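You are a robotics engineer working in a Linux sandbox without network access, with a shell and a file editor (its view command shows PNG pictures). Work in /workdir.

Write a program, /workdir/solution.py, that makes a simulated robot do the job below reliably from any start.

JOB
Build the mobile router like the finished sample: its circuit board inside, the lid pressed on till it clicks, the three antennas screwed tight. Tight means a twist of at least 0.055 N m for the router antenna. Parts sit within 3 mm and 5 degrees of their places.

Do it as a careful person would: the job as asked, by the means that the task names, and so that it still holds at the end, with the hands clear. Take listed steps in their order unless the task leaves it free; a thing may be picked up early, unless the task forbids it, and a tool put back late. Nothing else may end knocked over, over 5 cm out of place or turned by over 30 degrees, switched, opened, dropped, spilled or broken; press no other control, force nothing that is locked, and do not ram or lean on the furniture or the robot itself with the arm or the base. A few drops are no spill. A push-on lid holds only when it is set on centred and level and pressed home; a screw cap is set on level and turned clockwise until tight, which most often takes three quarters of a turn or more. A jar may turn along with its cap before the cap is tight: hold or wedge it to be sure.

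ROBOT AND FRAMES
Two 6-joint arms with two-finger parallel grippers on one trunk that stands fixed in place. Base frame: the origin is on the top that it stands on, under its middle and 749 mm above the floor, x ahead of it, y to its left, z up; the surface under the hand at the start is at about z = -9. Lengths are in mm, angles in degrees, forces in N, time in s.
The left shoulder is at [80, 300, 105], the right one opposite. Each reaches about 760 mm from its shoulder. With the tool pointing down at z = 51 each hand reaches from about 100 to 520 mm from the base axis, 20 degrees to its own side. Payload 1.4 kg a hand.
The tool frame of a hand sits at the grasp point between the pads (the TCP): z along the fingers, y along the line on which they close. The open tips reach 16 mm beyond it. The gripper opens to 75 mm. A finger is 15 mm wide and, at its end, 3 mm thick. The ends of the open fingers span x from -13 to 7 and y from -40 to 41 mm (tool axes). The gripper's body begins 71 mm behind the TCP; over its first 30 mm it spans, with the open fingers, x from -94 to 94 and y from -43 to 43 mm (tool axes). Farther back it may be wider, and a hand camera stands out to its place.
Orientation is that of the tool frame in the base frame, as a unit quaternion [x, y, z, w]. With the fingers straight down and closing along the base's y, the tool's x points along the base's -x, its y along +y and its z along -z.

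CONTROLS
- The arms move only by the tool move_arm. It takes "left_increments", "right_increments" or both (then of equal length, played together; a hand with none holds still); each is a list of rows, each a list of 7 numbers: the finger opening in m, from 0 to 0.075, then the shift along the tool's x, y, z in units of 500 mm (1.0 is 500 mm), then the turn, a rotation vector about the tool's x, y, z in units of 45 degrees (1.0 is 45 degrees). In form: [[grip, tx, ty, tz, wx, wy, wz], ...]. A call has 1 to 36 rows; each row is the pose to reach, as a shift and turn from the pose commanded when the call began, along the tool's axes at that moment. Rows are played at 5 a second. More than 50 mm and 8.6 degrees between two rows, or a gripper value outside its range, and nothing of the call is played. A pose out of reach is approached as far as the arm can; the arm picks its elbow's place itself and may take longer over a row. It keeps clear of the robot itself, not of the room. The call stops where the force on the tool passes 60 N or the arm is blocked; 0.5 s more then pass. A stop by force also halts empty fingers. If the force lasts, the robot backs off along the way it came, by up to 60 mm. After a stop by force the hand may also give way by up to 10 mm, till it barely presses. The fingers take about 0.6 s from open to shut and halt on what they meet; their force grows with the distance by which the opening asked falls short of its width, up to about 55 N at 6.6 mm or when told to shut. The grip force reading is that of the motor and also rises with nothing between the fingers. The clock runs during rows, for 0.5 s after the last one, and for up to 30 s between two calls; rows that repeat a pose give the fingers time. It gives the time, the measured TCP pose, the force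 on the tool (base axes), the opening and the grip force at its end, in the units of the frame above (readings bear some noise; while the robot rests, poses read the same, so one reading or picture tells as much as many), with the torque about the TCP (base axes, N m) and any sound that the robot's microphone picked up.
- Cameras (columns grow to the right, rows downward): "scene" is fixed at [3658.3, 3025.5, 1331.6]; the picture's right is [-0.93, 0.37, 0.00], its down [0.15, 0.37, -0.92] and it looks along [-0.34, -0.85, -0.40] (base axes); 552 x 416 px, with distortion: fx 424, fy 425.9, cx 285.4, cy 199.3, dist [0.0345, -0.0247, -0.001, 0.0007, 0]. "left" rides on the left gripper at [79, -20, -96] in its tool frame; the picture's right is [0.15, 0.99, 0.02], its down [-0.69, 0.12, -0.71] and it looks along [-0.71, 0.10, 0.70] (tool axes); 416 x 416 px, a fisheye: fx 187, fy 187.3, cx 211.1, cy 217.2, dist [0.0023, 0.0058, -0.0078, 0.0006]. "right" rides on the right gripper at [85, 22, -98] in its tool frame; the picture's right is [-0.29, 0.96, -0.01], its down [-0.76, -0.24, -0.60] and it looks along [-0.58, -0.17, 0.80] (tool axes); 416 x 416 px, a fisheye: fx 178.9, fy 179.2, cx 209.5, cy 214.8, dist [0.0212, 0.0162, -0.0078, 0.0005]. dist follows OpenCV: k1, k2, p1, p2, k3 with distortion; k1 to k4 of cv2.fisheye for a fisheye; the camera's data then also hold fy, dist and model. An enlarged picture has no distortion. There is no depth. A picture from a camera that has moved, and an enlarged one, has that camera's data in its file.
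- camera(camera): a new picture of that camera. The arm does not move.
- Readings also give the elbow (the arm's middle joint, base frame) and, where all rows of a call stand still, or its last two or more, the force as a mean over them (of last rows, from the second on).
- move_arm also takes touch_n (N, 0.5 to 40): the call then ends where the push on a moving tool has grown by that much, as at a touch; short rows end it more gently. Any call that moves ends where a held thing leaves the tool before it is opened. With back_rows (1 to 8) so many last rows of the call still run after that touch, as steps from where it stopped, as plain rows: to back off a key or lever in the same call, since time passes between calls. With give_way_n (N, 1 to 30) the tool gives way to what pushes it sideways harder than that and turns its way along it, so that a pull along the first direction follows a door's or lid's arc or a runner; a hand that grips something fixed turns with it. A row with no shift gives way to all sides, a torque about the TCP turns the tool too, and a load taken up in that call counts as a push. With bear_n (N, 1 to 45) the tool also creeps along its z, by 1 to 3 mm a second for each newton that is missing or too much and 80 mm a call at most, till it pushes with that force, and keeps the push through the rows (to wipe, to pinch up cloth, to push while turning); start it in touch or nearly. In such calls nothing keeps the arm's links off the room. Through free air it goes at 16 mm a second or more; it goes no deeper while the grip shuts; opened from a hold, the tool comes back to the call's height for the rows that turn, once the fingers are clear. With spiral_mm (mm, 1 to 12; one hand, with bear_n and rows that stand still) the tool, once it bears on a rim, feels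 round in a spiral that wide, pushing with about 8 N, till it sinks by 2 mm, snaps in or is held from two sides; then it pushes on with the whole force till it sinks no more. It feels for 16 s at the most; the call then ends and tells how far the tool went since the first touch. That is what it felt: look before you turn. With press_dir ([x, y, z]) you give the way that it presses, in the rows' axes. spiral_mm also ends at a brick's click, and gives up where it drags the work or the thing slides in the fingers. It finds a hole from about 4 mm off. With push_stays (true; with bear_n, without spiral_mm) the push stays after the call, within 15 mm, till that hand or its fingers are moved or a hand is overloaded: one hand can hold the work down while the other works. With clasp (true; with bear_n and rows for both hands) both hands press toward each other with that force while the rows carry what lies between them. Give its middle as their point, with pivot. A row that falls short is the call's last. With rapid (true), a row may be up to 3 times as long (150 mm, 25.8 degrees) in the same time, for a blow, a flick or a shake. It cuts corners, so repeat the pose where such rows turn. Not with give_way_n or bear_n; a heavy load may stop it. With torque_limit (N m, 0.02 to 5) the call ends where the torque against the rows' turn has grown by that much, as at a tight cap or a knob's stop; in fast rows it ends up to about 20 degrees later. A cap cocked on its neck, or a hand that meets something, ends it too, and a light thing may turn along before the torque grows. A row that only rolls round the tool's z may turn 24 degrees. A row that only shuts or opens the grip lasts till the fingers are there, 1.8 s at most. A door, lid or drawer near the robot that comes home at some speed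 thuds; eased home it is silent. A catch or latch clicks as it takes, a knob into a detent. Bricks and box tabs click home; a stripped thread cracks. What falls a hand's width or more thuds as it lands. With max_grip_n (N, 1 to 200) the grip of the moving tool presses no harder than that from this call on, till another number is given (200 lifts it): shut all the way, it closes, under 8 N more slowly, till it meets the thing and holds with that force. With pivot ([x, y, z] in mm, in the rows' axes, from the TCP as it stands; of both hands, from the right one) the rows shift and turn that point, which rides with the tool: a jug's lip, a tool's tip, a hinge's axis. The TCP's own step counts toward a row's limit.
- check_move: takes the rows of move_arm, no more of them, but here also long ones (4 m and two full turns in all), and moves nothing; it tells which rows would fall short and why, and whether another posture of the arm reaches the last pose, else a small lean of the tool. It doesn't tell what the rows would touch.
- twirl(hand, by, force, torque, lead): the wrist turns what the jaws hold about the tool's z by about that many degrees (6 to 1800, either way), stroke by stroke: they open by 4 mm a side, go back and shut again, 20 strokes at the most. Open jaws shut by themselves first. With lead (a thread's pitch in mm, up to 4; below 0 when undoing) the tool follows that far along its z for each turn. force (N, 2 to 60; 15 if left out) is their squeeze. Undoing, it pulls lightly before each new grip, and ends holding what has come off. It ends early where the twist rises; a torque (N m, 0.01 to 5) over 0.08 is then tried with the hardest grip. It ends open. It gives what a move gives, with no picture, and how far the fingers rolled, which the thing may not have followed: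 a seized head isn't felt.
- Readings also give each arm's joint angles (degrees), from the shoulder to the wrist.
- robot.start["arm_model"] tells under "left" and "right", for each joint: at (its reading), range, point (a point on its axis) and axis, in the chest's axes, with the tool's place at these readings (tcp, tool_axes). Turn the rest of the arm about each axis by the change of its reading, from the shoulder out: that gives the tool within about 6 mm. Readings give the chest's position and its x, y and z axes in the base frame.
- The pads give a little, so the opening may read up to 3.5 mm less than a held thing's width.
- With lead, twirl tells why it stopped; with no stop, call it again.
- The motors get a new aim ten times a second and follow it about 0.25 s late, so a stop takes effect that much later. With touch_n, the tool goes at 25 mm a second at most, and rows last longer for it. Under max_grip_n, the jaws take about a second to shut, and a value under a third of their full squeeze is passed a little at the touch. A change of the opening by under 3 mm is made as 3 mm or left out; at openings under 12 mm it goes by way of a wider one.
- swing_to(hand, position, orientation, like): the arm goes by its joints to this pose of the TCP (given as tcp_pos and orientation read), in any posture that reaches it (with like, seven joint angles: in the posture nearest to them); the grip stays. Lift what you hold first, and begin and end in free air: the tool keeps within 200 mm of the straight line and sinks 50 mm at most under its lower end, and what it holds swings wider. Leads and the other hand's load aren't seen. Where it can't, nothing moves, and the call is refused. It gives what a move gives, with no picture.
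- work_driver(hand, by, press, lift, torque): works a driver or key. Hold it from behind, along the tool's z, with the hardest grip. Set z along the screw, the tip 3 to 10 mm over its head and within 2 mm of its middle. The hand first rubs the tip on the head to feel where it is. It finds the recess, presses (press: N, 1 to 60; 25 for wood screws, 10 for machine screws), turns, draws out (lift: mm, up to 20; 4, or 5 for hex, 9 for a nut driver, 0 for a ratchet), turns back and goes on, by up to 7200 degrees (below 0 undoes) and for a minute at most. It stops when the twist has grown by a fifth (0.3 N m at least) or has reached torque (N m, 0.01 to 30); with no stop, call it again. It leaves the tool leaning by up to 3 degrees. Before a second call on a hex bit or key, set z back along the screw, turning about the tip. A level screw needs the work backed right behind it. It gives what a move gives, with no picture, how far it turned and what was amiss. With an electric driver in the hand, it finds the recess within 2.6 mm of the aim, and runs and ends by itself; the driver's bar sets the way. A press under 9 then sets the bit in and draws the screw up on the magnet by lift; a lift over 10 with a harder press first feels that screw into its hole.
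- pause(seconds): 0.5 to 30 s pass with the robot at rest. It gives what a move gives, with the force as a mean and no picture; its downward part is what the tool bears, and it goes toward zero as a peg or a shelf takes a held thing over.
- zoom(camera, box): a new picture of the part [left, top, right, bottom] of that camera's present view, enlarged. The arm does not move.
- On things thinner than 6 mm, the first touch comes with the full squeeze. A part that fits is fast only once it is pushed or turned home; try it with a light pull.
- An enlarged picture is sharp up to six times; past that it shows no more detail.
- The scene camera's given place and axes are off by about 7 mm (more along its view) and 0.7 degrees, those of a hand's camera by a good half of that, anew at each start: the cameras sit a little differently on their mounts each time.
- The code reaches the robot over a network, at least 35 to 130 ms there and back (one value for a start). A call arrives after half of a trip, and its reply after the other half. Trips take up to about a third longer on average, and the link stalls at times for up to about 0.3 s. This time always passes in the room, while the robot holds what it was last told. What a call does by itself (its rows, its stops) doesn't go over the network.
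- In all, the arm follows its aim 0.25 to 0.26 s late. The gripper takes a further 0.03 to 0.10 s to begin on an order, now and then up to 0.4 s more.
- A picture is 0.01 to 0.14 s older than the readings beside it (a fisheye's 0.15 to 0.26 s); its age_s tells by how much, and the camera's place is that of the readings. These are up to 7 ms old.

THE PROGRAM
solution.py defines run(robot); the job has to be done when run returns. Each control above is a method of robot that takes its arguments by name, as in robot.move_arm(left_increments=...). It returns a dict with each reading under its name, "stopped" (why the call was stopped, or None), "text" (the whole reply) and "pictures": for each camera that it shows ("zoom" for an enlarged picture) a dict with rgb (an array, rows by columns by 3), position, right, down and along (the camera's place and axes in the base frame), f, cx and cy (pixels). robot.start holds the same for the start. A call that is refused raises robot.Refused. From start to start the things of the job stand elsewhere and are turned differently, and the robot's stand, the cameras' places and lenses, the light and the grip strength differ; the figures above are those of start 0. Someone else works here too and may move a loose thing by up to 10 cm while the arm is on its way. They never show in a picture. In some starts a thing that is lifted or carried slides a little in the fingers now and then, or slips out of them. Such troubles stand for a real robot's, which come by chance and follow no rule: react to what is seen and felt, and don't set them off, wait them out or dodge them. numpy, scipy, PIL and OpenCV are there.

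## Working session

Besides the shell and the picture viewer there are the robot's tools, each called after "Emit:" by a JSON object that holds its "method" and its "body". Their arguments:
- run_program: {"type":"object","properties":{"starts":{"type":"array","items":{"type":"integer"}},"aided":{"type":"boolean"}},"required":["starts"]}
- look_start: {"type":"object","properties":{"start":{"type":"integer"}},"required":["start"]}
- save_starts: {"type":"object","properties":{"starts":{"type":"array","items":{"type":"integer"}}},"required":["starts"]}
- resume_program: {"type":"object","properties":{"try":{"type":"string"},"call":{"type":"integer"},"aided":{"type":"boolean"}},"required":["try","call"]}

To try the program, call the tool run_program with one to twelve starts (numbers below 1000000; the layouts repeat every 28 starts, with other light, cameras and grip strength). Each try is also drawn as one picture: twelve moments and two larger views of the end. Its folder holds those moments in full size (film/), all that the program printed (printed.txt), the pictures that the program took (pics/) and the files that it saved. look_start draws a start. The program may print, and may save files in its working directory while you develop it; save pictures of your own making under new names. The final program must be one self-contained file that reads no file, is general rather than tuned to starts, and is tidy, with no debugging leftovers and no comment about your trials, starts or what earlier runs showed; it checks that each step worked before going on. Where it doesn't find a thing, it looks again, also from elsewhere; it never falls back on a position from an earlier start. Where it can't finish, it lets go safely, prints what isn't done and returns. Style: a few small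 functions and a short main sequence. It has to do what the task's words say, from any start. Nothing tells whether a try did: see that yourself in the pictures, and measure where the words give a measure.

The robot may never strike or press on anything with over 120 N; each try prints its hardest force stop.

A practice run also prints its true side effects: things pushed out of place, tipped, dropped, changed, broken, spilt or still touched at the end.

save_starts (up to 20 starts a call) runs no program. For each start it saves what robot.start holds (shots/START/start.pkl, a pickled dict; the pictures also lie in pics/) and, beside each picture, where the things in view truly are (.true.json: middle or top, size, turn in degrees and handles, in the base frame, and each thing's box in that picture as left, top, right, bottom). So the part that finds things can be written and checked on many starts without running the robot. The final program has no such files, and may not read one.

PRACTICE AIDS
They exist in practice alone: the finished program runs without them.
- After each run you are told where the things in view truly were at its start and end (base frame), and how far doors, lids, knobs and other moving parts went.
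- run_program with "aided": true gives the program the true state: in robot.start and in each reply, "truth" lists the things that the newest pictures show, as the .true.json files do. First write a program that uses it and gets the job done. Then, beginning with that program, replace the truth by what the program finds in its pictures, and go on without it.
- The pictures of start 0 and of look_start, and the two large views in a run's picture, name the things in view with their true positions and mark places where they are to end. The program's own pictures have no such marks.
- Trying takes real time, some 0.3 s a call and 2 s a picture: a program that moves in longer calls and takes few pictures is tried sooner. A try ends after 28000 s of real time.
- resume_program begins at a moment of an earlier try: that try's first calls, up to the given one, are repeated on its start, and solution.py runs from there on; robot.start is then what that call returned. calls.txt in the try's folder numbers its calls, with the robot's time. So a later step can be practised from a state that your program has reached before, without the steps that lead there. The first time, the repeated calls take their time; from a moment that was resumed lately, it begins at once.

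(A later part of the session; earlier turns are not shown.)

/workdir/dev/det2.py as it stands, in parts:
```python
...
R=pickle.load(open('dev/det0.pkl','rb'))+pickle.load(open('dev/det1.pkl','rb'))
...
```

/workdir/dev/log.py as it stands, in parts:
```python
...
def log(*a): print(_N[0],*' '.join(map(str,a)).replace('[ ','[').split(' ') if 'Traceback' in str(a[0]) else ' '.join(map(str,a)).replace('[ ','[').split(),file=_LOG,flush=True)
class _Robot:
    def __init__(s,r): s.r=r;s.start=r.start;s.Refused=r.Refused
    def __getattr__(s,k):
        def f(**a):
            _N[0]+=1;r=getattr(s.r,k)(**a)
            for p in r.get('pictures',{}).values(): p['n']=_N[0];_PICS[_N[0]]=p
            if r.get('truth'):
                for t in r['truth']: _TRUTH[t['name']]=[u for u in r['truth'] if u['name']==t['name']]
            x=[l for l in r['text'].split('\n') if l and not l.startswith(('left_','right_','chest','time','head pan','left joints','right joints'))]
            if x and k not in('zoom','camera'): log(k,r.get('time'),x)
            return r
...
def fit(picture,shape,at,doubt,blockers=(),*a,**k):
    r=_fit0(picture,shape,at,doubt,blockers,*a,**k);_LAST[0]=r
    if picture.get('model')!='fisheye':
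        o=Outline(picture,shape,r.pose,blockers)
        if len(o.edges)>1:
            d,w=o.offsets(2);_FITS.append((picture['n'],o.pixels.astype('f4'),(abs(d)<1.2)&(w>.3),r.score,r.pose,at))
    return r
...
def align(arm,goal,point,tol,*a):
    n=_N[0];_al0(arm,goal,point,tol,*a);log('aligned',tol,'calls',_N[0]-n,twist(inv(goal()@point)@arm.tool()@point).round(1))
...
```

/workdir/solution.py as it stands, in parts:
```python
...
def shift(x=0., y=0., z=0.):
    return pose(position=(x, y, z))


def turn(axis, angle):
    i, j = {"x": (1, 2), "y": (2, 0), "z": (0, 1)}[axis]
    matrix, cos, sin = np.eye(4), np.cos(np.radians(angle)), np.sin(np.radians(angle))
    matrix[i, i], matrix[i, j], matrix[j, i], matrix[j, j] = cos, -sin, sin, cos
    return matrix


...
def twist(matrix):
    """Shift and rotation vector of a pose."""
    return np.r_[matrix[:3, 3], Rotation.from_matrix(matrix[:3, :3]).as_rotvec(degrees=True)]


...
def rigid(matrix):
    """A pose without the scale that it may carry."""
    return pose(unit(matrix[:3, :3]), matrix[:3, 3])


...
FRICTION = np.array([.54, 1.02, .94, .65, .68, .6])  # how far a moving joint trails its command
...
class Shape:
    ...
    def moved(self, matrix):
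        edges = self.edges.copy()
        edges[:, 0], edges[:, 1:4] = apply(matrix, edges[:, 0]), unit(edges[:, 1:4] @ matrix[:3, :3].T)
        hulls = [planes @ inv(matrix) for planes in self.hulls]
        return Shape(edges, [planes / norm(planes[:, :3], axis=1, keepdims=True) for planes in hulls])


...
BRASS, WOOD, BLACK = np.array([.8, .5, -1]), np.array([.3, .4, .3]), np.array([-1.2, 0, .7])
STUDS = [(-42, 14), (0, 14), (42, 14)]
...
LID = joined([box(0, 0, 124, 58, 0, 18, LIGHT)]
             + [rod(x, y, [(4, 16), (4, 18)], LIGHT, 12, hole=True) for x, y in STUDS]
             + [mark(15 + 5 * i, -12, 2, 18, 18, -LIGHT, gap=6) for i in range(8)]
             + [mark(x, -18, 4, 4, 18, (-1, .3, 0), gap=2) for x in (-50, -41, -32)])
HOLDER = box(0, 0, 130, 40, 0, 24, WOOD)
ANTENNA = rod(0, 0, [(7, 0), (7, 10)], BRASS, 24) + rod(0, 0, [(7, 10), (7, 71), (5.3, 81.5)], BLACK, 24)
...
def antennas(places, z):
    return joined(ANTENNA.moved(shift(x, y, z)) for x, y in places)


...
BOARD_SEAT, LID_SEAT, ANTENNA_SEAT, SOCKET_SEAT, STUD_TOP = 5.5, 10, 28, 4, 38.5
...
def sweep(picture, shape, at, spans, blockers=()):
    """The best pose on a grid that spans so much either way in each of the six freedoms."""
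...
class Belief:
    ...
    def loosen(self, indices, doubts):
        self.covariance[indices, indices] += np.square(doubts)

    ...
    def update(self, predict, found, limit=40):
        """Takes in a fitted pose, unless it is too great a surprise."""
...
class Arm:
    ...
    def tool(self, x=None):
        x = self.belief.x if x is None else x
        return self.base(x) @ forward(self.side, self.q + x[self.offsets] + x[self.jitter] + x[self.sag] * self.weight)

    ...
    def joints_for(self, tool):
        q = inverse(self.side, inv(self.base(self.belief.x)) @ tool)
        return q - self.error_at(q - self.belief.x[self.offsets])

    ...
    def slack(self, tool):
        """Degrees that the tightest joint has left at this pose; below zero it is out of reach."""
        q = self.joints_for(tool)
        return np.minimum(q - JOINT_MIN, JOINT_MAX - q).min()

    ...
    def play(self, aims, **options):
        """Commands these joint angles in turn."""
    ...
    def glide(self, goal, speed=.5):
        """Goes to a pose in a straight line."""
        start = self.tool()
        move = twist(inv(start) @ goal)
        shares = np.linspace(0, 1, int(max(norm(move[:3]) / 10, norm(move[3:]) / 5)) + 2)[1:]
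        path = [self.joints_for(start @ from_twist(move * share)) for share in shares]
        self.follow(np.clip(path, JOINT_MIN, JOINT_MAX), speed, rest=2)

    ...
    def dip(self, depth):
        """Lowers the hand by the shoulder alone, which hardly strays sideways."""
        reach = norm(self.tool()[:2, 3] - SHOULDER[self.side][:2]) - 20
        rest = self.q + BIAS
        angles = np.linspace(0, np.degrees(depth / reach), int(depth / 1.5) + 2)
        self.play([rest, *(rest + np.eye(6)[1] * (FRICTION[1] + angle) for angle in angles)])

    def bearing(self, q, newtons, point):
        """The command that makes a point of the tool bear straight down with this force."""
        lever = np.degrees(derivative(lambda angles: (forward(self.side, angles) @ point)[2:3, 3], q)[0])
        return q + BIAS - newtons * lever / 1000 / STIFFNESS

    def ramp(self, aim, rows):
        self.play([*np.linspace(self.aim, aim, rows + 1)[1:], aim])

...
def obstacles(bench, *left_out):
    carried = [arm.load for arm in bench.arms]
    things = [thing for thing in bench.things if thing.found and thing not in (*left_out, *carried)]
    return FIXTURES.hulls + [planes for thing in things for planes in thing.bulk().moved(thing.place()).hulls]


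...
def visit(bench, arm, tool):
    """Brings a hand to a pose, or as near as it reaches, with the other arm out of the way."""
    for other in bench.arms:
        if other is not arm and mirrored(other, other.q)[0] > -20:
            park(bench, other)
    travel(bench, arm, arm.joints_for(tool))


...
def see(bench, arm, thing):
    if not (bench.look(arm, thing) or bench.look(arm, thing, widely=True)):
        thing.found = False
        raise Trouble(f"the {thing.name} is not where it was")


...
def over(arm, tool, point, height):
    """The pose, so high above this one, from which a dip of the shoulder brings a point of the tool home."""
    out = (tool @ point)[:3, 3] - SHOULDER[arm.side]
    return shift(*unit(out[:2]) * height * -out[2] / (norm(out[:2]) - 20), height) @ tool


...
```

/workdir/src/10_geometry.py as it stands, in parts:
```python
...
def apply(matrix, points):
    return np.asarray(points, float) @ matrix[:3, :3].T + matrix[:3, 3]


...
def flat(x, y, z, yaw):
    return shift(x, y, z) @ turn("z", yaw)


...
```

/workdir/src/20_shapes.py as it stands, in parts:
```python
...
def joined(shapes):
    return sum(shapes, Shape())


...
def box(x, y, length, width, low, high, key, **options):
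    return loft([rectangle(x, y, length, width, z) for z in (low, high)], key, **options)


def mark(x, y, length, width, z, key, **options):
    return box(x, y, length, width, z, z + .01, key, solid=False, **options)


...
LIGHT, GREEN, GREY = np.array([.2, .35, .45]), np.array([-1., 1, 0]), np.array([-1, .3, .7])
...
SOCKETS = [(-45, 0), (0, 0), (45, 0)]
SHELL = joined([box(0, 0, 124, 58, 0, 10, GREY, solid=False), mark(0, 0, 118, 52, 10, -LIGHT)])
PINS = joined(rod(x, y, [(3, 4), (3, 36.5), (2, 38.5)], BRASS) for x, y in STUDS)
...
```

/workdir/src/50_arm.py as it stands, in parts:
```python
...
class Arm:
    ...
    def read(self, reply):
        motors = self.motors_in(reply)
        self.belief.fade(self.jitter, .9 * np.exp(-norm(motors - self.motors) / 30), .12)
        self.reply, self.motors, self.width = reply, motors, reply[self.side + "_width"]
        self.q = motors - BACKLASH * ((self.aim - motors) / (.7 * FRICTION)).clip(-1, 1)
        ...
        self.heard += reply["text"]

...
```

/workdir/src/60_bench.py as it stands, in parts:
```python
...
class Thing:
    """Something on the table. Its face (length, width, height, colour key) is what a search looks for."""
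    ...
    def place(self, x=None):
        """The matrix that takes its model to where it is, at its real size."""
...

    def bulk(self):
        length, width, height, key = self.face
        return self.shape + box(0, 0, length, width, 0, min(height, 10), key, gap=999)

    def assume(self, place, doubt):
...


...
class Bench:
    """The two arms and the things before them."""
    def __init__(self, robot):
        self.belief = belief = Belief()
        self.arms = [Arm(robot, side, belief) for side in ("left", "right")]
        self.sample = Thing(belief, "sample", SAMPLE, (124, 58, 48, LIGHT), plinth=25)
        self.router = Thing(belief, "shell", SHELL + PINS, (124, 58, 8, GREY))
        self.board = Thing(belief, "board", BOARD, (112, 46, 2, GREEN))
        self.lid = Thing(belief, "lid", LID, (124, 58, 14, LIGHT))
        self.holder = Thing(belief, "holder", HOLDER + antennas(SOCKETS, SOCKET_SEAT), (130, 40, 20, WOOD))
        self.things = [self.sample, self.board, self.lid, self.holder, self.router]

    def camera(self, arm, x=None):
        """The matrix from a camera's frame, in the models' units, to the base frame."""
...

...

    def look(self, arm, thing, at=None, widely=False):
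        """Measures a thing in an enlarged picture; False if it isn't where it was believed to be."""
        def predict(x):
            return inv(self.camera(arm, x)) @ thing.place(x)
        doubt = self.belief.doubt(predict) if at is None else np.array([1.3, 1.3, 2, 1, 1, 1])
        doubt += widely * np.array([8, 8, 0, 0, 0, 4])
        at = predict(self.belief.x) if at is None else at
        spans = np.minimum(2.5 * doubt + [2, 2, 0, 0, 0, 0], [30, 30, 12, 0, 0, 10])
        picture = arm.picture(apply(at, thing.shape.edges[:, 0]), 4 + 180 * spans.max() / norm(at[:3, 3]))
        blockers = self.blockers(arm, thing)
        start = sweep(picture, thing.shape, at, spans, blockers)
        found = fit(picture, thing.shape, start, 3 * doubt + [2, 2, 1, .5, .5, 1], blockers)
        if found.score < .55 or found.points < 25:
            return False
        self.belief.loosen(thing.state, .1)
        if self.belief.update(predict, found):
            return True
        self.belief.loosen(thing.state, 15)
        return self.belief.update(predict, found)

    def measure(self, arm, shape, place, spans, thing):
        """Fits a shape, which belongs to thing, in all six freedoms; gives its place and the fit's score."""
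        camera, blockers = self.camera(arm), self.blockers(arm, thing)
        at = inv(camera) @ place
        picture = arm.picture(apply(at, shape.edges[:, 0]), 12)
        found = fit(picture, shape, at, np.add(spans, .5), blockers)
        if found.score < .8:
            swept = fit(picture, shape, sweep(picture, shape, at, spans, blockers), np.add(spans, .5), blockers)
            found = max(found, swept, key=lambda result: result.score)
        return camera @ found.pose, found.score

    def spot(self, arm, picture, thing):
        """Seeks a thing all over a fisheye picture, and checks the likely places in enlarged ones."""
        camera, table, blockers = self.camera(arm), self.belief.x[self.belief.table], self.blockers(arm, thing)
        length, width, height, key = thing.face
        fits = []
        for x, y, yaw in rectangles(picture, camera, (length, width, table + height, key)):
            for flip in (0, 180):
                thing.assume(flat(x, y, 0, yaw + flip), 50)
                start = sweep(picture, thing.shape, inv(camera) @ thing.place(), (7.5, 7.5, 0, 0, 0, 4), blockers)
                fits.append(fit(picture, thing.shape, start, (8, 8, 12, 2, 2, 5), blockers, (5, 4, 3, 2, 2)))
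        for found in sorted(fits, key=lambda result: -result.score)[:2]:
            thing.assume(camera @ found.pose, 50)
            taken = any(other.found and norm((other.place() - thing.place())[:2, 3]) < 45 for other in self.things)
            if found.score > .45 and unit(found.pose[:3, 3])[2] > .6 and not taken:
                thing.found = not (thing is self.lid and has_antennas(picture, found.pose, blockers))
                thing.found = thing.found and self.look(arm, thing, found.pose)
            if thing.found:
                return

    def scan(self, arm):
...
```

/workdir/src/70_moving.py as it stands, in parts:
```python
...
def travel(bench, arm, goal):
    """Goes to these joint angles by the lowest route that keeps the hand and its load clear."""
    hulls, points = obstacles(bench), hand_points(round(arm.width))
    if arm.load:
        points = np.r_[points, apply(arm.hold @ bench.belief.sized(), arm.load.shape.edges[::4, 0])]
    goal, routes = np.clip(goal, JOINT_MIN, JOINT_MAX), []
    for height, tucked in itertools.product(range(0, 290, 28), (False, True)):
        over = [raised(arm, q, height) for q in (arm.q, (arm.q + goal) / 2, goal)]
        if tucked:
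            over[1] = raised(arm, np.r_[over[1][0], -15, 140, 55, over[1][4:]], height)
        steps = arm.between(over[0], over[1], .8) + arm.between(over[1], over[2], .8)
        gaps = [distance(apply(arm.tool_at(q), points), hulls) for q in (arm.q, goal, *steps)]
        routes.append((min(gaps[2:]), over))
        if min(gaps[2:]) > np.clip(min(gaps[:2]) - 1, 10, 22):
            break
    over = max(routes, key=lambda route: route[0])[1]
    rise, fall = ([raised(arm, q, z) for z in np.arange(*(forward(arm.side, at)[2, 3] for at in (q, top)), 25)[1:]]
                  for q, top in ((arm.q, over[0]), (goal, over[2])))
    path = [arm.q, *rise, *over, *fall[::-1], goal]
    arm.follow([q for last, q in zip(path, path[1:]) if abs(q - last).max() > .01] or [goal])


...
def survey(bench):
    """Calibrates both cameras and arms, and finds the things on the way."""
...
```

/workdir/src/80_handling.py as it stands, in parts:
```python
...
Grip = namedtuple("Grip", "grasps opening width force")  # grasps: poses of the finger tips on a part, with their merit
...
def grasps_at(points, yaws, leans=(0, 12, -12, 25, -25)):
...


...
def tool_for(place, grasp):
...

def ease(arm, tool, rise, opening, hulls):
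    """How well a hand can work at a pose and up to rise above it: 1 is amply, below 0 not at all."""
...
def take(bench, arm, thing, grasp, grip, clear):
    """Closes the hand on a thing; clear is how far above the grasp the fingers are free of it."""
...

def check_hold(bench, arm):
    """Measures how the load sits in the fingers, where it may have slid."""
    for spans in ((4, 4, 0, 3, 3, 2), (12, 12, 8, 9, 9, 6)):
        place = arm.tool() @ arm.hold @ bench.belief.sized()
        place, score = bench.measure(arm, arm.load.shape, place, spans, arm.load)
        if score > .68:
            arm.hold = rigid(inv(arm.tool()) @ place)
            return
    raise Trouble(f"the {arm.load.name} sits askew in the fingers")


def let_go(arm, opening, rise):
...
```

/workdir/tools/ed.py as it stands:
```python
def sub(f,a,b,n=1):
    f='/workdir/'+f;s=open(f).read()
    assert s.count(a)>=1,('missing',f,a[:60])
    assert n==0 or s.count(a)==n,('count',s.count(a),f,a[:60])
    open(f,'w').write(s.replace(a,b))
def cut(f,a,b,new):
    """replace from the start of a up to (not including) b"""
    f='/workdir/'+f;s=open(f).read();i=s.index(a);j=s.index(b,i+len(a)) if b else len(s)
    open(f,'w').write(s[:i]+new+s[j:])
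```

View /workdir/v/t.jpg

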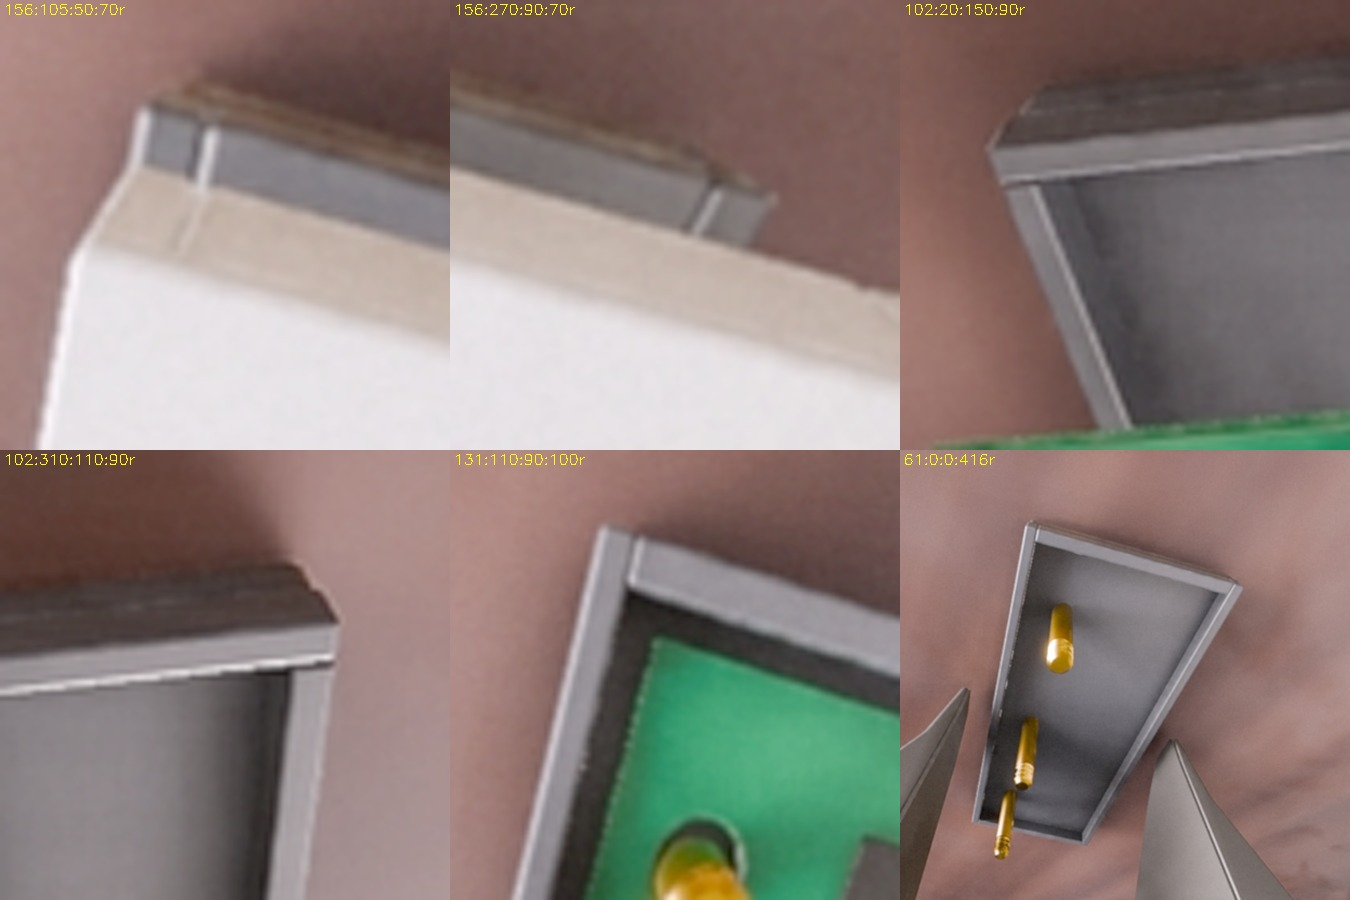

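```bash
cd /workdir && cat dev/off.py dev/det1.py dev/det2.py; cat > dev/sh1.py <<'E'
exec(open('/workdir/dev/off.py').read())
import glob,pickle
def load(run):
    L=pickle.load(open(run+'/log.pkl','rb'));fl=sorted(glob.glob(run+'/pics/*.png'),key=lambda f:int(f.split('/')[-1].split('_')[0]));files=dict(zip(sorted(L['pics'])[::-1],fl[::-1]))
    def pic(n):
        rgb=cv2.imread(files[n])[...,::-1];return dict(L['pics'][n],rgb=rgb,soft=cv2.GaussianBlur(rgb.astype('f4'),(0,0),.7))
    return L,pic
if __name__=='__main__':
  V={'old':SHELL,'top':mark(0,0,124,58,10,GREY)+mark(0,0,118,52,10,-LIGHT),'top.3':mark(0,0,124,58,10,GREY+.3*LIGHT)+mark(0,0,118,52,10,-LIGHT),'top1.5':mark(0,0,124,58,10,1.5*GREY+.3*LIGHT)+mark(0,0,118,52,10,-LIGHT)}
  for run in sorted(glob.glob('/workdir/runs/01[78]_*'))+glob.glob('/workdir/runs/020_*'):
    L,pic=load(run);R=[]
    for o in L.get('obs',[]):
        if o['thing']=='shell' and o['ok'] and not o['load'] and o['n']<80:
            p=pic(o['n']);R.append([fit(p,s+PINS,o['fit'][0],[3,3,3,2,2,2]).score for s in V.values()])
    if R: print(run[-11:],len(R),np.mean(R,0).round(2),np.min(R,0).round(2))
E
python3 dev/sh1.py
```

```text
import glob,pickle,sys,time
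for f in sorted(glob.glob('/workdir/src/*.py')): exec(compile(open(f).read(),f,'exec'))
sys.path.insert(0,'/workdir/tools');from plot import plot,grid
np.set_printoptions(linewidth=200,suppress=True,precision=2)
NAMES={'board':'router circuit board','lid':'router lid','shell':'router bottom shell','holder':'antenna holder'};LEN={'board':112,'lid':124,'shell':124,'holder':130}
def survey(n): return pickle.load(open(glob.glob(f'/workdir/runs/01[345]_start{n}/log.pkl')[0],'rb'))
def soft(p): return dict(p,soft=cv2.GaussianBlur(p['rgb'].astype('f4'),(0,0),.7))
def campose(p): return pose(Rotation.from_matrix(np.transpose([p[k] for k in('right','down','along')])).as_matrix(),p['position'])
def draw(p,shape,at,blockers=(),k=1,im=None):
    if im is None: im=cv2.resize(p['rgb'][:,:,::-1],None,fx=k,fy=k,interpolation=cv2.INTER_CUBIC)
    o=Outline(soft(p),shape,at,blockers)
    if len(o.edges)<2: return im
    d,w=o.offsets(2)
    for a,g in zip(o.pixels,(np.abs(d)<1.2)&(w>.3)): cv2.circle(im,tuple(np.round(((a+.5)*k-.5)*8).astype(int)),7,(255,0,255) if g else (255,255,0),-1,cv2.LINE_AA,3)
    return im
exec(open('dev/off.py').read())
SH={'shell':SHELL+PINS,'board':BOARD,'lid':LID,'holder':joined([HOLDER]+[ANTENNA.moved(shift(x,y,4)) for x,y in SOCKETS])}
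FACE={'shell':(124,58,8,GREY),'board':(112,46,2,GREEN),'lid':(124,58,14,LIGHT),'holder':(130,40,20,WOOD)}
res=[];t0=time.time()
for n in range(int(sys.argv[1]),28,2):
    d=survey(n)
    for vi,e in enumerate([e for e in d['log'] if e['kind']=='view']):
        p=soft(e['pic']);C=campose(p);tool=forward(e['side'],e['q']);bl=fingers(75).moved(inv(C)@tool).hulls
        for k in SH:
            t=d['truth'][NAMES[k]];f=FACE[k]
            for rank,(x,y,yaw) in enumerate(rectangles(p,C,(f[0],f[1],f[2]-4,f[3]))):
                F=[fit(p,SH[k],sweep(p,SH[k],inv(C)@flat(x,y,-4,yaw+fl),(6,6,0,0,0,4),bl),(8,8,12,2,2,5),bl,(5,4,3,2,2)) for fl in(0,180)]
                F.sort(key=lambda f:-f.score);W=C@F[0].pose
                res.append((n,vi,k,rank,F[0].score,F[1].score,F[0].points,norm(W[:2,3]-t['centre'][:2]),(heading(W[:,0])-t['yaw']+180)%360-180,W[0,3],W[1,3],norm(F[0].pose[:3,3])))
pickle.dump(res,open(f'dev/det{sys.argv[1]}.pkl','wb'));print(time.time()-t0)
exec(open('dev/off.py').read())
R=pickle.load(open('dev/det0.pkl','rb'))+pickle.load(open('dev/det1.pkl','rb'))
for k in NAMES:
    G=[r for r in R if r[2]==k and r[7]<70 and abs(r[8])<15];Fl=[r for r in R if r[2]==k and r[7]<70 and abs(r[8])>165]
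    if k=='holder': G+=Fl;Fl=[]
    B=[r for r in R if r[2]==k and r not in G and r not in Fl]
    print(k,len(G),len(Fl),len(B),'good',np.percentile([r[4] for r in G],[5,25,50,90]),'bad',np.percentile([r[4] for r in B],[50,75,90,99,100]),'ranks',np.bincount([r[3] for r in G]))
    print('   n views',[sum(r[0]==n for r in G) for n in range(28)]);print('   best',np.array([max([r[4] for r in G if r[0]==n]+[0]) for n in range(28)]))
018_start11 10 [0.84 0.76 0.86 0.86] [0.61 0.56 0.69 0.7 ]
018_start16 8 [0.87 0.83 0.84 0.84] [0.8  0.78 0.78 0.78]
018_start22 9 [0.79 0.85 0.86 0.86] [0.63 0.72 0.73 0.75]
018_start23 9 [0.87 0.82 0.86 0.87] [0.81 0.71 0.82 0.82]
018_start27 10 [0.81 0.72 0.74 0.75] [0.7  0.62 0.63 0.65]
/018_start5 10 [0.85 0.85 0.88 0.88] [0.63 0.67 0.69 0.7 ]
020_start16 12 [0.83 0.82 0.83 0.83] [0.78 0.78 0.78 0.78]
```

```bash
cd /workdir && python3 - <<'E'
exec(open('tools/ed.py').read())
sub('src/20_shapes.py','SHELL = joined([box(0, 0, 124, 58, 0, 10, GREY, solid=False), mark(0, 0, 118, 52, 10, -LIGHT)])','SHELL = mark(0, 0, 124, 58, 10, GREY + .3 * LIGHT) + mark(0, 0, 118, 52, 10, -LIGHT)')
sub('src/60_bench.py','min(height, 10), key, gap=999)','min(height, 10), key)')
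sub('src/70_moving.py','arm.load.shape.edges[::4, 0]','arm.load.bulk().edges[::4, 0]')
E
python3 dev/det2.py | grep -A2 shell; (python3 dev/det1.py 0 & python3 dev/det1.py 1; wait); python3 dev/det2.py | grep -A2 shell
cat > dev/t.py <<'E'
exec(open('dev/off.py').read())
for n in range(28):
    t=survey(n)['truth'];h=t['antenna holder'];s=t['router bottom shell']
    P=apply(flat(*h['centre'],h['yaw']),[(x,y,0) for x,y in SOCKETS])
    print(n,np.round(h['centre'][:2]),norm(P[:,:2]-(60,300),axis=1).round(),'shell',np.round(s['centre'][:2]),round(norm(np.array(s['centre'][:2])-(60,300))),round(norm(np.array(s['centre'][:2])-(60,-300))))
E
python3 dev/t.py
```

```text
shell 203 3 634 good [0.44 0.58 0.66 0.76] bad [0.25 0.29 0.35 0.4  0.46] ranks [122  61  20]
   n views [5, 8, 6, 5, 8, 8, 10, 9, 6, 5, 8, 10, 6, 7, 8, 7, 7, 5, 7, 5, 10, 7, 8, 9, 5, 7, 8, 9]
   best [0.73 0.8  0.88 0.9  0.74 0.78 0.69 0.79 0.76 0.74 0.74 0.78 0.78 0.71 0.75 0.69 0.85 0.7  0.69 0.81 0.75 0.75 0.61 0.74 0.77 0.72 0.83 0.74]
53.46502637863159
53.796271324157715
shell 196 9 635 good [0.42 0.54 0.62 0.74] bad [0.24 0.29 0.34 0.42 0.48] ranks [122  56  18]
   n views [5, 6, 6, 5, 8, 8, 10, 9, 5, 5, 8, 10, 6, 7, 8, 6, 7, 5, 7, 5, 9, 7, 7, 9, 4, 7, 8, 9]
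   best [0.76 0.67 0.88 0.88 0.68 0.72 0.65 0.8  0.67 0.68 0.76 0.76 0.78 0.63 0.64 0.69 0.83 0.71 0.69 0.73 0.7  0.68 0.61 0.67 0.77 0.7  0.82 0.66]
0 [207. 168.] [196. 198. 209.] shell [ 111. -151.] 454 157
1 [86. 83.] [174. 219. 263.] shell [348.  45.] 385 449
2 [234.  99.] [229. 266. 305.] shell [ 200. -226.] 544 158
3 [318. 269.] [243. 260. 283.] shell [129.  92.] 219 398
4 [146. 102.] [173. 216. 259.] shell [215. -62.] 394 284
5 [ 80. 107.] [152. 194. 237.] shell [269.  72.] 309 427
6 [298.  92.] [271. 316. 361.] shell [322. -76.] 458 345
7 [256. 101.] [234. 279. 324.] shell [323. -31.] 423 376
8 [274. 115.] [248. 283. 320.] shell [ 312. -144.] 511 296
9 [91.  1.] [256. 301. 345.] shell [ 299. -229.] 580 249
10 [230.  81.] [232. 277. 322.] shell [349.   9.] 410 423
11 [245. 147.] [247. 240. 242.] shell [319.  -8.] 402 390
12 [443. 319.] [408. 383. 363.] shell [161. 222.] 128 532
13 [164. 133.] [172. 197. 228.] shell [165. -44.] 360 277
14 [205. 104.] [201. 244. 287.] shell [245. -64.] 408 300
15 [272. 145.] [278. 263. 254.] shell [346. -31.] 437 393
16 [167. 138.] [149. 194. 239.] shell [ 194. -105.] 427 237
17 [174.  61.] [247. 265. 288.] shell [ 369. -104.] 509 366
18 [277. 207.] [217. 236. 262.] shell [208. -13.] 346 323
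19 [198. 124.] [181. 224. 267.] shell [ 300. -209.] 563 257
20 [234. 131.] [212. 243. 277.] shell [287.  -5.] 380 372
21 [254. 114.] [228. 269. 310.] shell [343. -67.] 463 367
22 [158. 100.] [186. 223. 262.] shell [271.  78.] 306 433
23 [246. 187.] [201. 218. 242.] shell [300. -11.] 393 376
24 [192. 129.] [201. 216. 239.] shell [ 147. -124.] 433 196
25 [266.  85.] [268. 298. 331.] shell [140.   6.] 305 316
26 [266. 158.] [224. 250. 281.] shell [241. -26.] 373 328
27 [109.  58.] [207. 247. 288.] shell [315.  13.] 384 404
```

```bash
cd /workdir && python3 - <<'E'
exec(open('tools/ed.py').read())
cut('src/60_bench.py','    def look(self','    def measure(','''    def view(self, arm, thing):
        """A thing's pose in a camera's frame, as a function of the belief's state."""
        return lambda x: inv(self.camera(arm, x)) @ thing.place(x)

    def look(self, arm, thing, widely=False):
        """Measures a thing in an enlarged picture; False if it isn't where it was believed to be."""
        predict, blockers = self.view(arm, thing), self.blockers(arm, thing)
        at, doubt = predict(self.belief.x), self.belief.doubt(predict) + widely * np.array([8, 8, 0, 0, 0, 4])
        spans = np.minimum(2.5 * doubt + [2, 2, 0, 0, 0, 0], [30, 30, 12, 0, 0, 10])
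        picture = arm.picture(apply(at, thing.shape.edges[:, 0]), 4 + 180 * spans.max() / norm(at[:3, 3]))
        start = sweep(picture, thing.shape, at, spans, blockers)
        found = fit(picture, thing.shape, start, 3 * doubt + [2, 2, 1, .5, .5, 1], blockers)
        if found.score < .55 or found.points < 20:
            return False
        self.belief.loosen(thing.state, .1)
        if self.belief.update(predict, found):
            return True
        self.belief.loosen(thing.state, 15)
        return self.belief.update(predict, found)

''')
sub('src/60_bench.py','''thing.found = thing.found and self.look(arm, thing, found.pose)
            if thing.found:
                return
''','''thing.found = thing.found and self.confirm(arm, thing, found.pose, blockers)
            if thing.found:
                return

    def confirm(self, arm, thing, at, blockers):
        """Checks in an enlarged picture that a thing is there, and which way round."""
        starts = [at, at @ turn("z", 180)]
        picture = arm.picture(np.concatenate([apply(start, thing.shape.edges[:, 0]) for start in starts]), 8)
        starts = [sweep(picture, thing.shape, start, (5, 5, 5, 0, 0, 2.5), blockers) for start in starts]
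        found = max((fit(picture, thing.shape, start, (6, 6, 7, 3.5, 3.5, 4), blockers) for start in starts),
                    key=lambda result: result.score)
        thing.assume(self.camera(arm) @ found.pose, 50)
        return found.score > .55 and found.points > 40 and self.belief.update(self.view(arm, thing), found)
''')
E
cat > src/92_antennas.py <<'E'


# ---------------------------------------------------------------- the antennas

ANTENNA_GRIP = Grip(grasps_at([(0, 0, 56)], range(0, 360, 30), (0, 15)), 30, 14, 20)


def longest_stroke(arm, tool_at):
    """The longest run of clockwise turned poses that an arm can reach; tool_at takes the angle."""
    reached = "".join("+" if arm.slack(tool_at(angle)) > 3 else " " for angle in range(0, -720, -5))
    run = max(reached.split(" "), key=len)
    return -5 * (reached.index(run) + np.arange(len(run)))


def pull_antenna(bench, arm):
    holder = bench.holder
    socket = max(bench.sockets, key=lambda place: abs(place[0]))
    others = antennas([place for place in bench.sockets if place != socket], SOCKET_SEAT)
    hulls = obstacles(bench, holder) + others.moved(holder.place()).hulls
    seat = shift(*socket, SOCKET_SEAT)
    grasp, merit = max(ANTENNA_GRIP.grasps, key=lambda option: option[1] * ease(
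        arm, tool_for(holder.place() @ seat, option[0]), 30, ANTENNA_GRIP.opening, hulls)
        - abs(arm.joints_for(tool_for(holder.place() @ seat, option[0]))[5]) / 1000)
    take(bench, arm, holder, seat @ grasp, ANTENNA_GRIP, 34)
    bench.sockets.remove(socket)
    holder.shape = HOLDER + others
    arm.load, arm.hold = bench.antenna, rigid(inv(arm.tool()) @ holder.place() @ seat)
    arm.glide(shift(z=32) @ arm.tool(), .2)
    check_hold(bench, arm)


def set_antenna(bench, arm, stud):
    router = bench.router

    def tool_at(height, angle):
        return rigid(router.place() @ shift(*stud, height)) @ turn("z", angle) @ inv(arm.hold)
    angles = longest_stroke(arm, lambda angle: tool_at(STUD_TOP + 12, angle))
    angle = angles[len(angles) // 5]
    visit(bench, arm, tool_at(STUD_TOP + 18, angle))
    see(bench, arm, router)
    check_hold(bench, arm)
    arm.glide(over(arm, tool_at(STUD_TOP, angle), arm.hold, 5), .2)
    align(arm, lambda: over(arm, tool_at(STUD_TOP, angle), arm.hold, 3.5), arm.hold, .5, lambda: bench.look(arm, router))
    check_hold(bench, arm)
    arm.dip(10)
    return angle
E
python3 - <<'E'
exec(open('/workdir/tools/ed.py').read())
sub('src/60_bench.py','''        self.things = [self.sample''','''        self.antenna = Thing(belief, "antenna", ANTENNA, (9, 9, 9, BLACK))
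        self.sockets = list(SOCKETS)
        self.things = [self.sample''')
sub('src/80_handling.py','def check_hold(bench, arm):','def check_hold(bench, arm):')
E
cat > dev/e13.py <<'E'
def state(A,tag,goal): log(tag,'err',twist(inv(goal)@A.tool()).round(1),'F',A.reply[A.side+'_force'],'T',A.reply[A.side+'_ft_torque'],'lag',(A.aim-A.q).round(1),'w',A.width,A.reply[A.side+'_finger_force'])
def rel():
    s=_TRUTH['router bottom shell'][0];l=_TRUTH['router lid'][0];S=flat(*s['centre'][:2],s['foot_top_z'][0],s['yaw'])
    t=min(_TRUTH['router antenna'],key=lambda t:norm(np.array(t['centre'][:2])-s['centre'][:2]))
    log('  TRUE ant',apply(inv(S),t['centre']).round(1),t['yaw'],t['tilt'],t['foot_top_z'],'lidtop',l['foot_top_z'][1],'shell',s['centre'],s['yaw'],s['tilt'])
def run(robot):
    b=Bench(robot);R=b.router;b.things.remove(b.board);b.things.remove(b.lid)
    R.shape=PINS+LID.moved(shift(z=10));R.face=(124,58,24,LIGHT);survey(b);A=b.arms[0]
    pull_antenna(b,A);stud=min(STUDS,key=lambda s:norm(apply(R.place(),(*s,0))[:2]-(60,300)))
    a=set_antenna(b,A,stud);b.look(A,R);rel();log(_TRUTH['router antenna'])
    T=A.tool();A.ramp(A.bearing(A.q,6,A.hold),3);state(A,'bear',T);b.look(A,R);rel();check_hold(b,A)
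    for k in range(6):
        h=(inv(R.place())@A.tool()@A.hold)[2,3];P=lambda a:rigid(R.place()@shift(*stud,h))@turn('z',a)@inv(A.hold)
        path=[A.joints_for(P(a-d)) for d in np.arange(0,26,5)];a-=25
        aims=[A.bearing(e,6,A.hold)+FRICTION*((e-s)/.15).clip(-1,1) for s,e in zip(path,path[1:])]
        A.play(aims+aims[-1:]);state(A,f'turn {a} h {h:.1f}',P(a));b.belief.loosen(R.state,1);b.look(A,R);rel()
    let_go(A,32,0);b.look(A,R);rel()
E
cat src/*.py dev/e13.py dev/log.py > solution.py; tail -3 runs/020_start16/calls.txt
```

```text
280 305.0 s move_arm
281 305.8 s move_arm
282 307.4 s move_arm
```

Emit:
{"method": "resume_program", "body": {"try": "020_start16", "call": 282, "aided": true}}

```text
start 16: the program ran to its end; ended at 307 s after 0 calls; force stops 0; side effects: none; picture: runs/021_start16/film.png
truly, at the start (base frame, mm): router bottom shell middle [194.0, -105.0, 15.0], turned 107.0 degrees; router circuit board middle [382.0, -285.0, 4.0], turned -85.0 degrees; router lid middle [373.0, -23.0, 5.0], turned -114.0 degrees; router antenna middle [142.0, 175.0, 40.0], turned 134.0 degrees; router antenna middle [167.0, 138.0, 40.0], turned 34.0 degrees; router antenna middle [191.0, 102.0, 40.0], turned 61.0 degrees; antenna holder middle [167.0, 138.0, 8.0], turned -56.0 degrees
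truly, at the end (base frame, mm): router bottom shell middle [293.0, 182.0, 15.0], turned 107.0 degrees; router lid middle [293.0, 182.0, 17.0], turned 107.0 degrees; router antenna middle [142.0, 175.0, 40.0], turned 134.0 degrees; router antenna middle [167.0, 138.0, 40.0], turned 34.0 degrees; router antenna middle [191.0, 102.0, 40.0], turned 61.0 degrees; antenna holder middle [167.0, 138.0, 8.0], turned -56.0 degrees
CRASH KeyError('left')
```

```bash
cd /workdir && python3 - <<'E'
exec(open('tools/ed.py').read())
sub('dev/log.py','''    def __init__(s,r): s.r=r;s.start=r.start;s.Refused=r.Refused
''','''    def __init__(s,r):
        s.r=r;s.start=r.start;s.Refused=r.Refused
        if r.start.get('time',1)>0:
            for h in('left','right'):
                t=s.pause(seconds=.5);t=s.swing_to(hand=h,position=t[h+'_tcp_pos'],orientation=t[h+'_orientation'])
            s.start=dict(s.pause(seconds=.5),pictures={h:s.camera(camera=h)['pictures'][h] for h in('left','right')})
''')
E
cat src/*.py dev/e13.py dev/log.py > solution.py
```

```text
(no output)
```

Emit:
{"method": "resume_program", "body": {"try": "020_start16", "call": 282, "aided": true}}

```text
start 16: the program ran to its end; ended at 387 s after 55 calls; force stops 0; side effects: mr antenna0 is still touched; picture: runs/022_start16/film.png
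truly, at the start (base frame, mm): router bottom shell middle [194.0, -105.0, 15.0], turned 107.0 degrees; router circuit board middle [382.0, -285.0, 4.0], turned -85.0 degrees; router lid middle [373.0, -23.0, 5.0], turned -114.0 degrees; router antenna middle [142.0, 175.0, 40.0], turned 134.0 degrees; router antenna middle [167.0, 138.0, 40.0], turned 34.0 degrees; router antenna middle [191.0, 102.0, 40.0], turned 61.0 degrees; antenna holder middle [167.0, 138.0, 8.0], turned -56.0 degrees
truly, at the end (base frame, mm): router bottom shell middle [293.0, 182.0, 15.0], turned 107.0 degrees; router lid middle [293.0, 182.0, 17.0], turned 107.0 degrees; router antenna middle [142.0, 175.0, 71.0], turned 134.0 degrees; router antenna middle [167.0, 138.0, 40.0], turned 34.0 degrees; router antenna middle [192.0, 101.0, 40.0], turned 61.0 degrees; antenna holder middle [167.0, 138.0, 8.0], turned -56.0 degrees
CRASH Trouble('the antenna sits askew in the fingers')
```

```bash
cd /workdir && awk '$1>45 || $1+0==0' runs/022_start16/log.txt | cut -c1-900
```

```text
46 look l holder True 0.83/221 [151 136 -56] d [0.3 0.2 0.1]
48 look l holder True 0.84/225 [151 135 -56] d [-0.4 -0.2 -0.2]
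48 aligned 2 calls 5 [-0.5 0.1 -1.2 -0.2 -0. -0.2]
50 look l holder True 0.84/221 [150 135 -56] d [-0.4 0.1 -0.1]
50 aligned 1 calls 1 [-0.4 -0.3 1.1 0.1 0. -0.3]
54 measure 0.55 [0.2 -0.1 -0.1 -0.4 0.4 -0.2]
55 measure 0.56 [0.3 -0.8 -1.6 -0.1 0.7 1. ]
55 TROUBLE the antenna sits askew in the fingers
55 Traceback (most recent call last):
  File "solution.py", line 1181, in run
    try: _run0(_Robot(robot))
         ~~~~~^^^^^^^^^^^^^^^
  File "solution.py", line 1096, in run
    pull_antenna(b,A);stud=min(STUDS,key=lambda s:norm(apply(R.place(),(*s,0))[:2]-(60,300)))
    ~~~~~~~~~~~~^^^^^
  File "solution.py", line 1161, in g
    try: return f(*a,**k)
                ~^^^^^^^^
  File "solution.py", line 1070, in pull_antenna
    check_hold(bench, arm)
    ~~~~~~~~~~^^^^^^^^^^^^
  File "solution.py", line 923, in check_hold
    raise Trouble(f"the {arm.load.name} sits askew in the fingers")
<run_path>.Trouble: the antenna sits askew in the fingers

55 cpu 3.8360667320000004
```

```bash
cd /workdir && python3 tools/show.py 022_start16 2 1.5 48 50 54 54r
```

```text
(no output)
```

View /workdir/v/t.jpg

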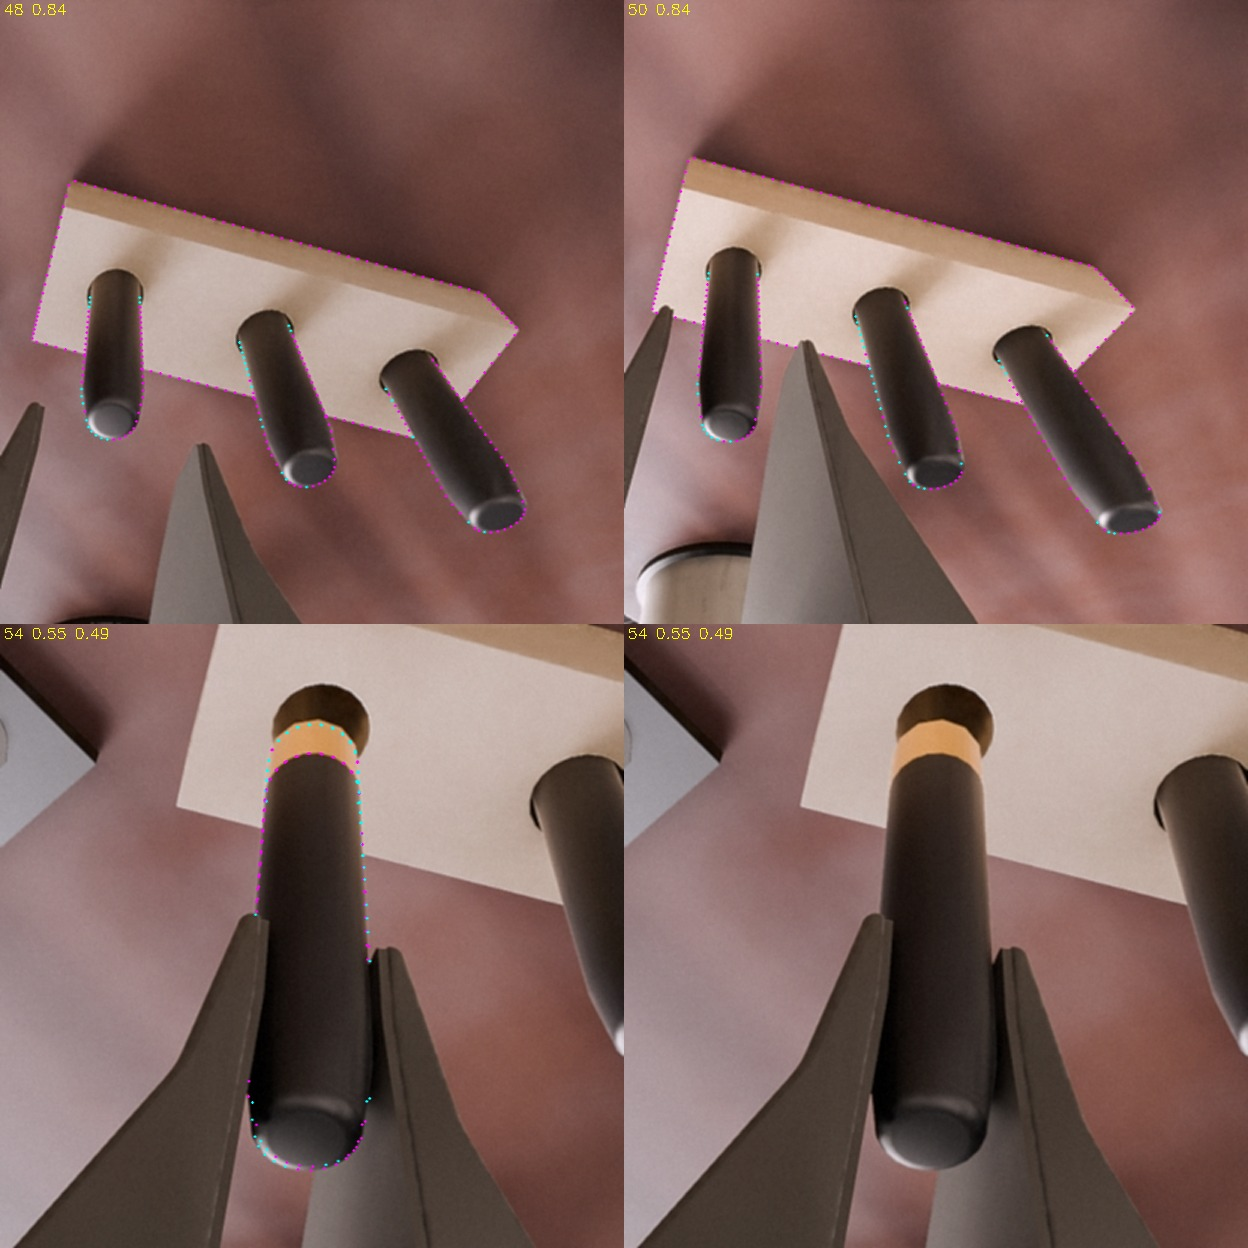

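```bash
cd /workdir && python3 - <<'E'
exec(open('tools/ed.py').read())
sub('src/80_handling.py','if score > .68:','if score > (.45 if arm.load is bench.antenna else .68):')
E
cat src/*.py dev/e13.py dev/log.py > solution.py
```

```text
(no output)
```

Emit:
{"method": "resume_program", "body": {"try": "020_start16", "call": 282, "aided": true}}

```text
start 16: the program ran to its end; ended at 425 s after 94 calls; force stops 0; side effects: none; picture: runs/023_start16/film.png
truly, at the start (base frame, mm): router bottom shell middle [194.0, -105.0, 15.0], turned 107.0 degrees; router circuit board middle [382.0, -285.0, 4.0], turned -85.0 degrees; router lid middle [373.0, -23.0, 5.0], turned -114.0 degrees; router antenna middle [142.0, 175.0, 40.0], turned 134.0 degrees; router antenna middle [167.0, 138.0, 40.0], turned 34.0 degrees; router antenna middle [191.0, 102.0, 40.0], turned 61.0 degrees; antenna holder middle [167.0, 138.0, 8.0], turned -56.0 degrees
truly, at the end (base frame, mm): router bottom shell middle [293.0, 182.0, 15.0], turned 107.0 degrees; router circuit board middle [292.0, 182.0, 10.0], turned 107.0 degrees; router lid middle [293.0, 182.0, 17.0], turned 107.0 degrees; router antenna middle [349.0, 372.0, 3.0], turned 42.0 degrees; router antenna middle [167.0, 138.0, 40.0], turned 34.0 degrees; router antenna middle [191.0, 102.0, 40.0], turned 61.0 degrees; antenna holder middle [167.0, 139.0, 8.0], turned -56.0 degrees
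```

```bash
cd /workdir && awk '$1>50 || $1+0==0' runs/023_start16/log.txt | cut -c1-900
```

```text
53 look l shell True 0.93/249 [277 182 108] d [-0.2 1.6 0.2]
54 measure 0.69 [-0.1 0.1 -0. 0.2 0.2 -1.9]
56 look l shell True 0.96/250 [277 182 108] d [-0.2 0. 0. ]
58 look l shell True 0.96/247 [276 182 108] d [-0.1 -0. -0. ]
60 look l shell True 0.96/242 [277 182 108] d [0.1 0.4 0.1]
62 look l shell True 0.96/243 [277 182 108] d [-0. -0. 0.1]
64 look l shell True 0.97/245 [277 182 108] d [-0. 0. -0.]
66 look l shell True 0.97/249 [276 182 108] d [-0.3 -0.7 -0.2]
68 look l shell True 0.97/248 [276 182 108] d [0. -0. 0.]
70 look l shell True 0.96/246 [276 182 108] d [-0.1 -0.2 -0. ]
72 look l shell True 0.96/245 [276 182 108] d [0. 0.3 0. ]
72 aligned 0.5 calls 17 [-0.1 -0.1 -0.4 0.4 -0.4 0.1]
73 measure 0.71 [0. 0. 0. 0. -0.1 -2.1]
74 dip 10 [0.7 -1. -5.8] [-2.9, 1.4, 3.4]
75 look l shell True 0.97/241 [276 182 108] d [-0.1 -0.2 -0. ]
75 TRUE ant [38.9 14.3 78. ] -31.0 3 [34.0, 115.0] lidtop 25.0 shell [293.0, 182.0, 15.0] 107.0 0
75 [{'name': 'router antenna', 'centre': [268.0, 215.0, 74.0], 'size': [14.0, 14.0, 80.0], 'yaw': -31.0, 'tilt': 3, 'foot_top_z': [34.0, 115.0]}, {'name': 'router antenna', 'centre': [167.0, 138.0, 40.0], 'size': [14.0, 14.0, 80.0], 'yaw': 34.0, 'tilt': 0, 'foot_top_z': [0.0, 80.0]}, {'name': 'router antenna', 'centre': [191.0, 102.0, 40.0], 'size': [14.0, 14.0, 80.0], 'yaw': 61.0, 'tilt': 0, 'foot_top_z': [0.0, 80.0]}]
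76 bear err [-0. 0.1 -0.2 -0. -0.1 -0. ] F [0.3, 1.2, 5.1] T [0.04, 0.0, -0.01] lag [0. 0.7 0.9 -0.6 -1.2 0.1] w 12.7 17.5
77 look l shell True 0.97/241 [276 182 108] d [-0. 0. -0.]
77 TRUE ant [38.9 14.3 78. ] -31.0 3 [34.0, 115.0] lidtop 25.0 shell [293.0, 182.0, 15.0] 107.0 0
78 measure 0.67 [0. -0.1 0. -0.1 -0. -2. ]
79 turn -355 h 36.3 err [-0.1 0.5 0.3 -0.1 0.1 -0.5] F [-1.4, 1.6, 4.1] T [0.02, 0.04, 0.04] lag [-0.7 1.6 -0.1 -0.8 -1. 1. ] w 12.7 18.1
80 look l shell True 0.94/227 [276 182 107] d [0.1 -0.1 -0.5]
80 TRUE ant [41.4 15.6 78. ] -52.0 0 [34.0, 114.0] lidtop 25.0 shell [293.0, 182.0, 15.0] 107.0 0
81 turn -380 h 35.9 err [0.9 -0.1 -0.2 0. 0.3 -0.5] F [-2.3, 1.1, 4.2] T [0.01, 0.03, 0.06] lag [-0.6 1.7 -0.1 -1.1 -0.6 1. ] w 12.7 18.1
82 look l shell True 0.92/201 [276 181 107] d [0.1 -0.3 0. ]
82 TRUE ant [41.7 16.5 78. ] -77.0 0 [34.0, 114.0] lidtop 25.0 shell [293.0, 182.0, 15.0] 107.0 0
83 turn -405 h 36.0 err [0.7 0.2 -0.1 0. 0.1 -0.6] F [-2.0, 0.8, 4.5] T [-0.01, -0.01, 0.09] lag [-0.7 1. 0.5 -1. 0. 1. ] w 12.7 17.2
84 look l shell True 0.93/194 [277 181 107] d [0.3 -0.2 0.1]
84 TRUE ant [42.6 16.3 78. ] -102.0 0 [34.0, 114.0] lidtop 25.0 shell [293.0, 182.0, 15.0] 107.0 0
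85 turn -430 h 35.9 err [1.1 -0.1 -0.4 0.2 0. -0.7] F [3.0, -0.8, 7.1] T [0.04, 0.0, 0.09] lag [-0.9 -0.2 1.7 -0.9 0.4 0.9] w 12.7 17.7
86 look l shell True 0.92/165 [277 181 107] d [-0.1 -0.1 -0.1]
86 TRUE ant [42.6 16.3 78. ] -127.0 0 [34.0, 114.0] lidtop 25.0 shell [293.0, 182.0, 15.0] 107.0 0
87 turn -455 h 36.2 err [1.3 -1.4 -0.1 0.2 -0.1 -0.8] F [2.6, -0.9, 5.7] T [-0.01, -0.05, 0.06] lag [-0.8 -0. 1.6 -0.4 0.9 1.1] w 12.7 17.7
88 look l shell True 1.00/159 [276 181 107] d [-0.2 -0.4 0.2]
88 TRUE ant [43.6 16. 78. ] -152.0 0 [34.0, 114.0] lidtop 25.0 shell [293.0, 182.0, 15.0] 107.0 0
89 turn -480 h 36.0 err [0.7 -1.1 -0.1 0.2 -0.3 -0.6] F [3.2, -1.2, 6.4] T [0.04, -0.05, 0.05] lag [-0.9 -0.1 1.8 0.3 1.2 0.8] w 12.7 17.8
90 look l shell True 1.00/184 [276 180 107] d [-0.2 -0.3 0. ]
90 TRUE ant [43.3 15. 78. ] -177.0 0 [34.0, 114.0] lidtop 25.0 shell [293.0, 182.0, 15.0] 107.0 0
94 look l shell True 0.87/208 [277 181 108] d [0.4 0.4 0.2]
94 TRUE ant [-46.7 120.9 44. ] 61.0 0 [0.0, 80.0] lidtop 25.0 shell [293.0, 182.0, 15.0] 107.0 0
94 cpu 4.777044394
```

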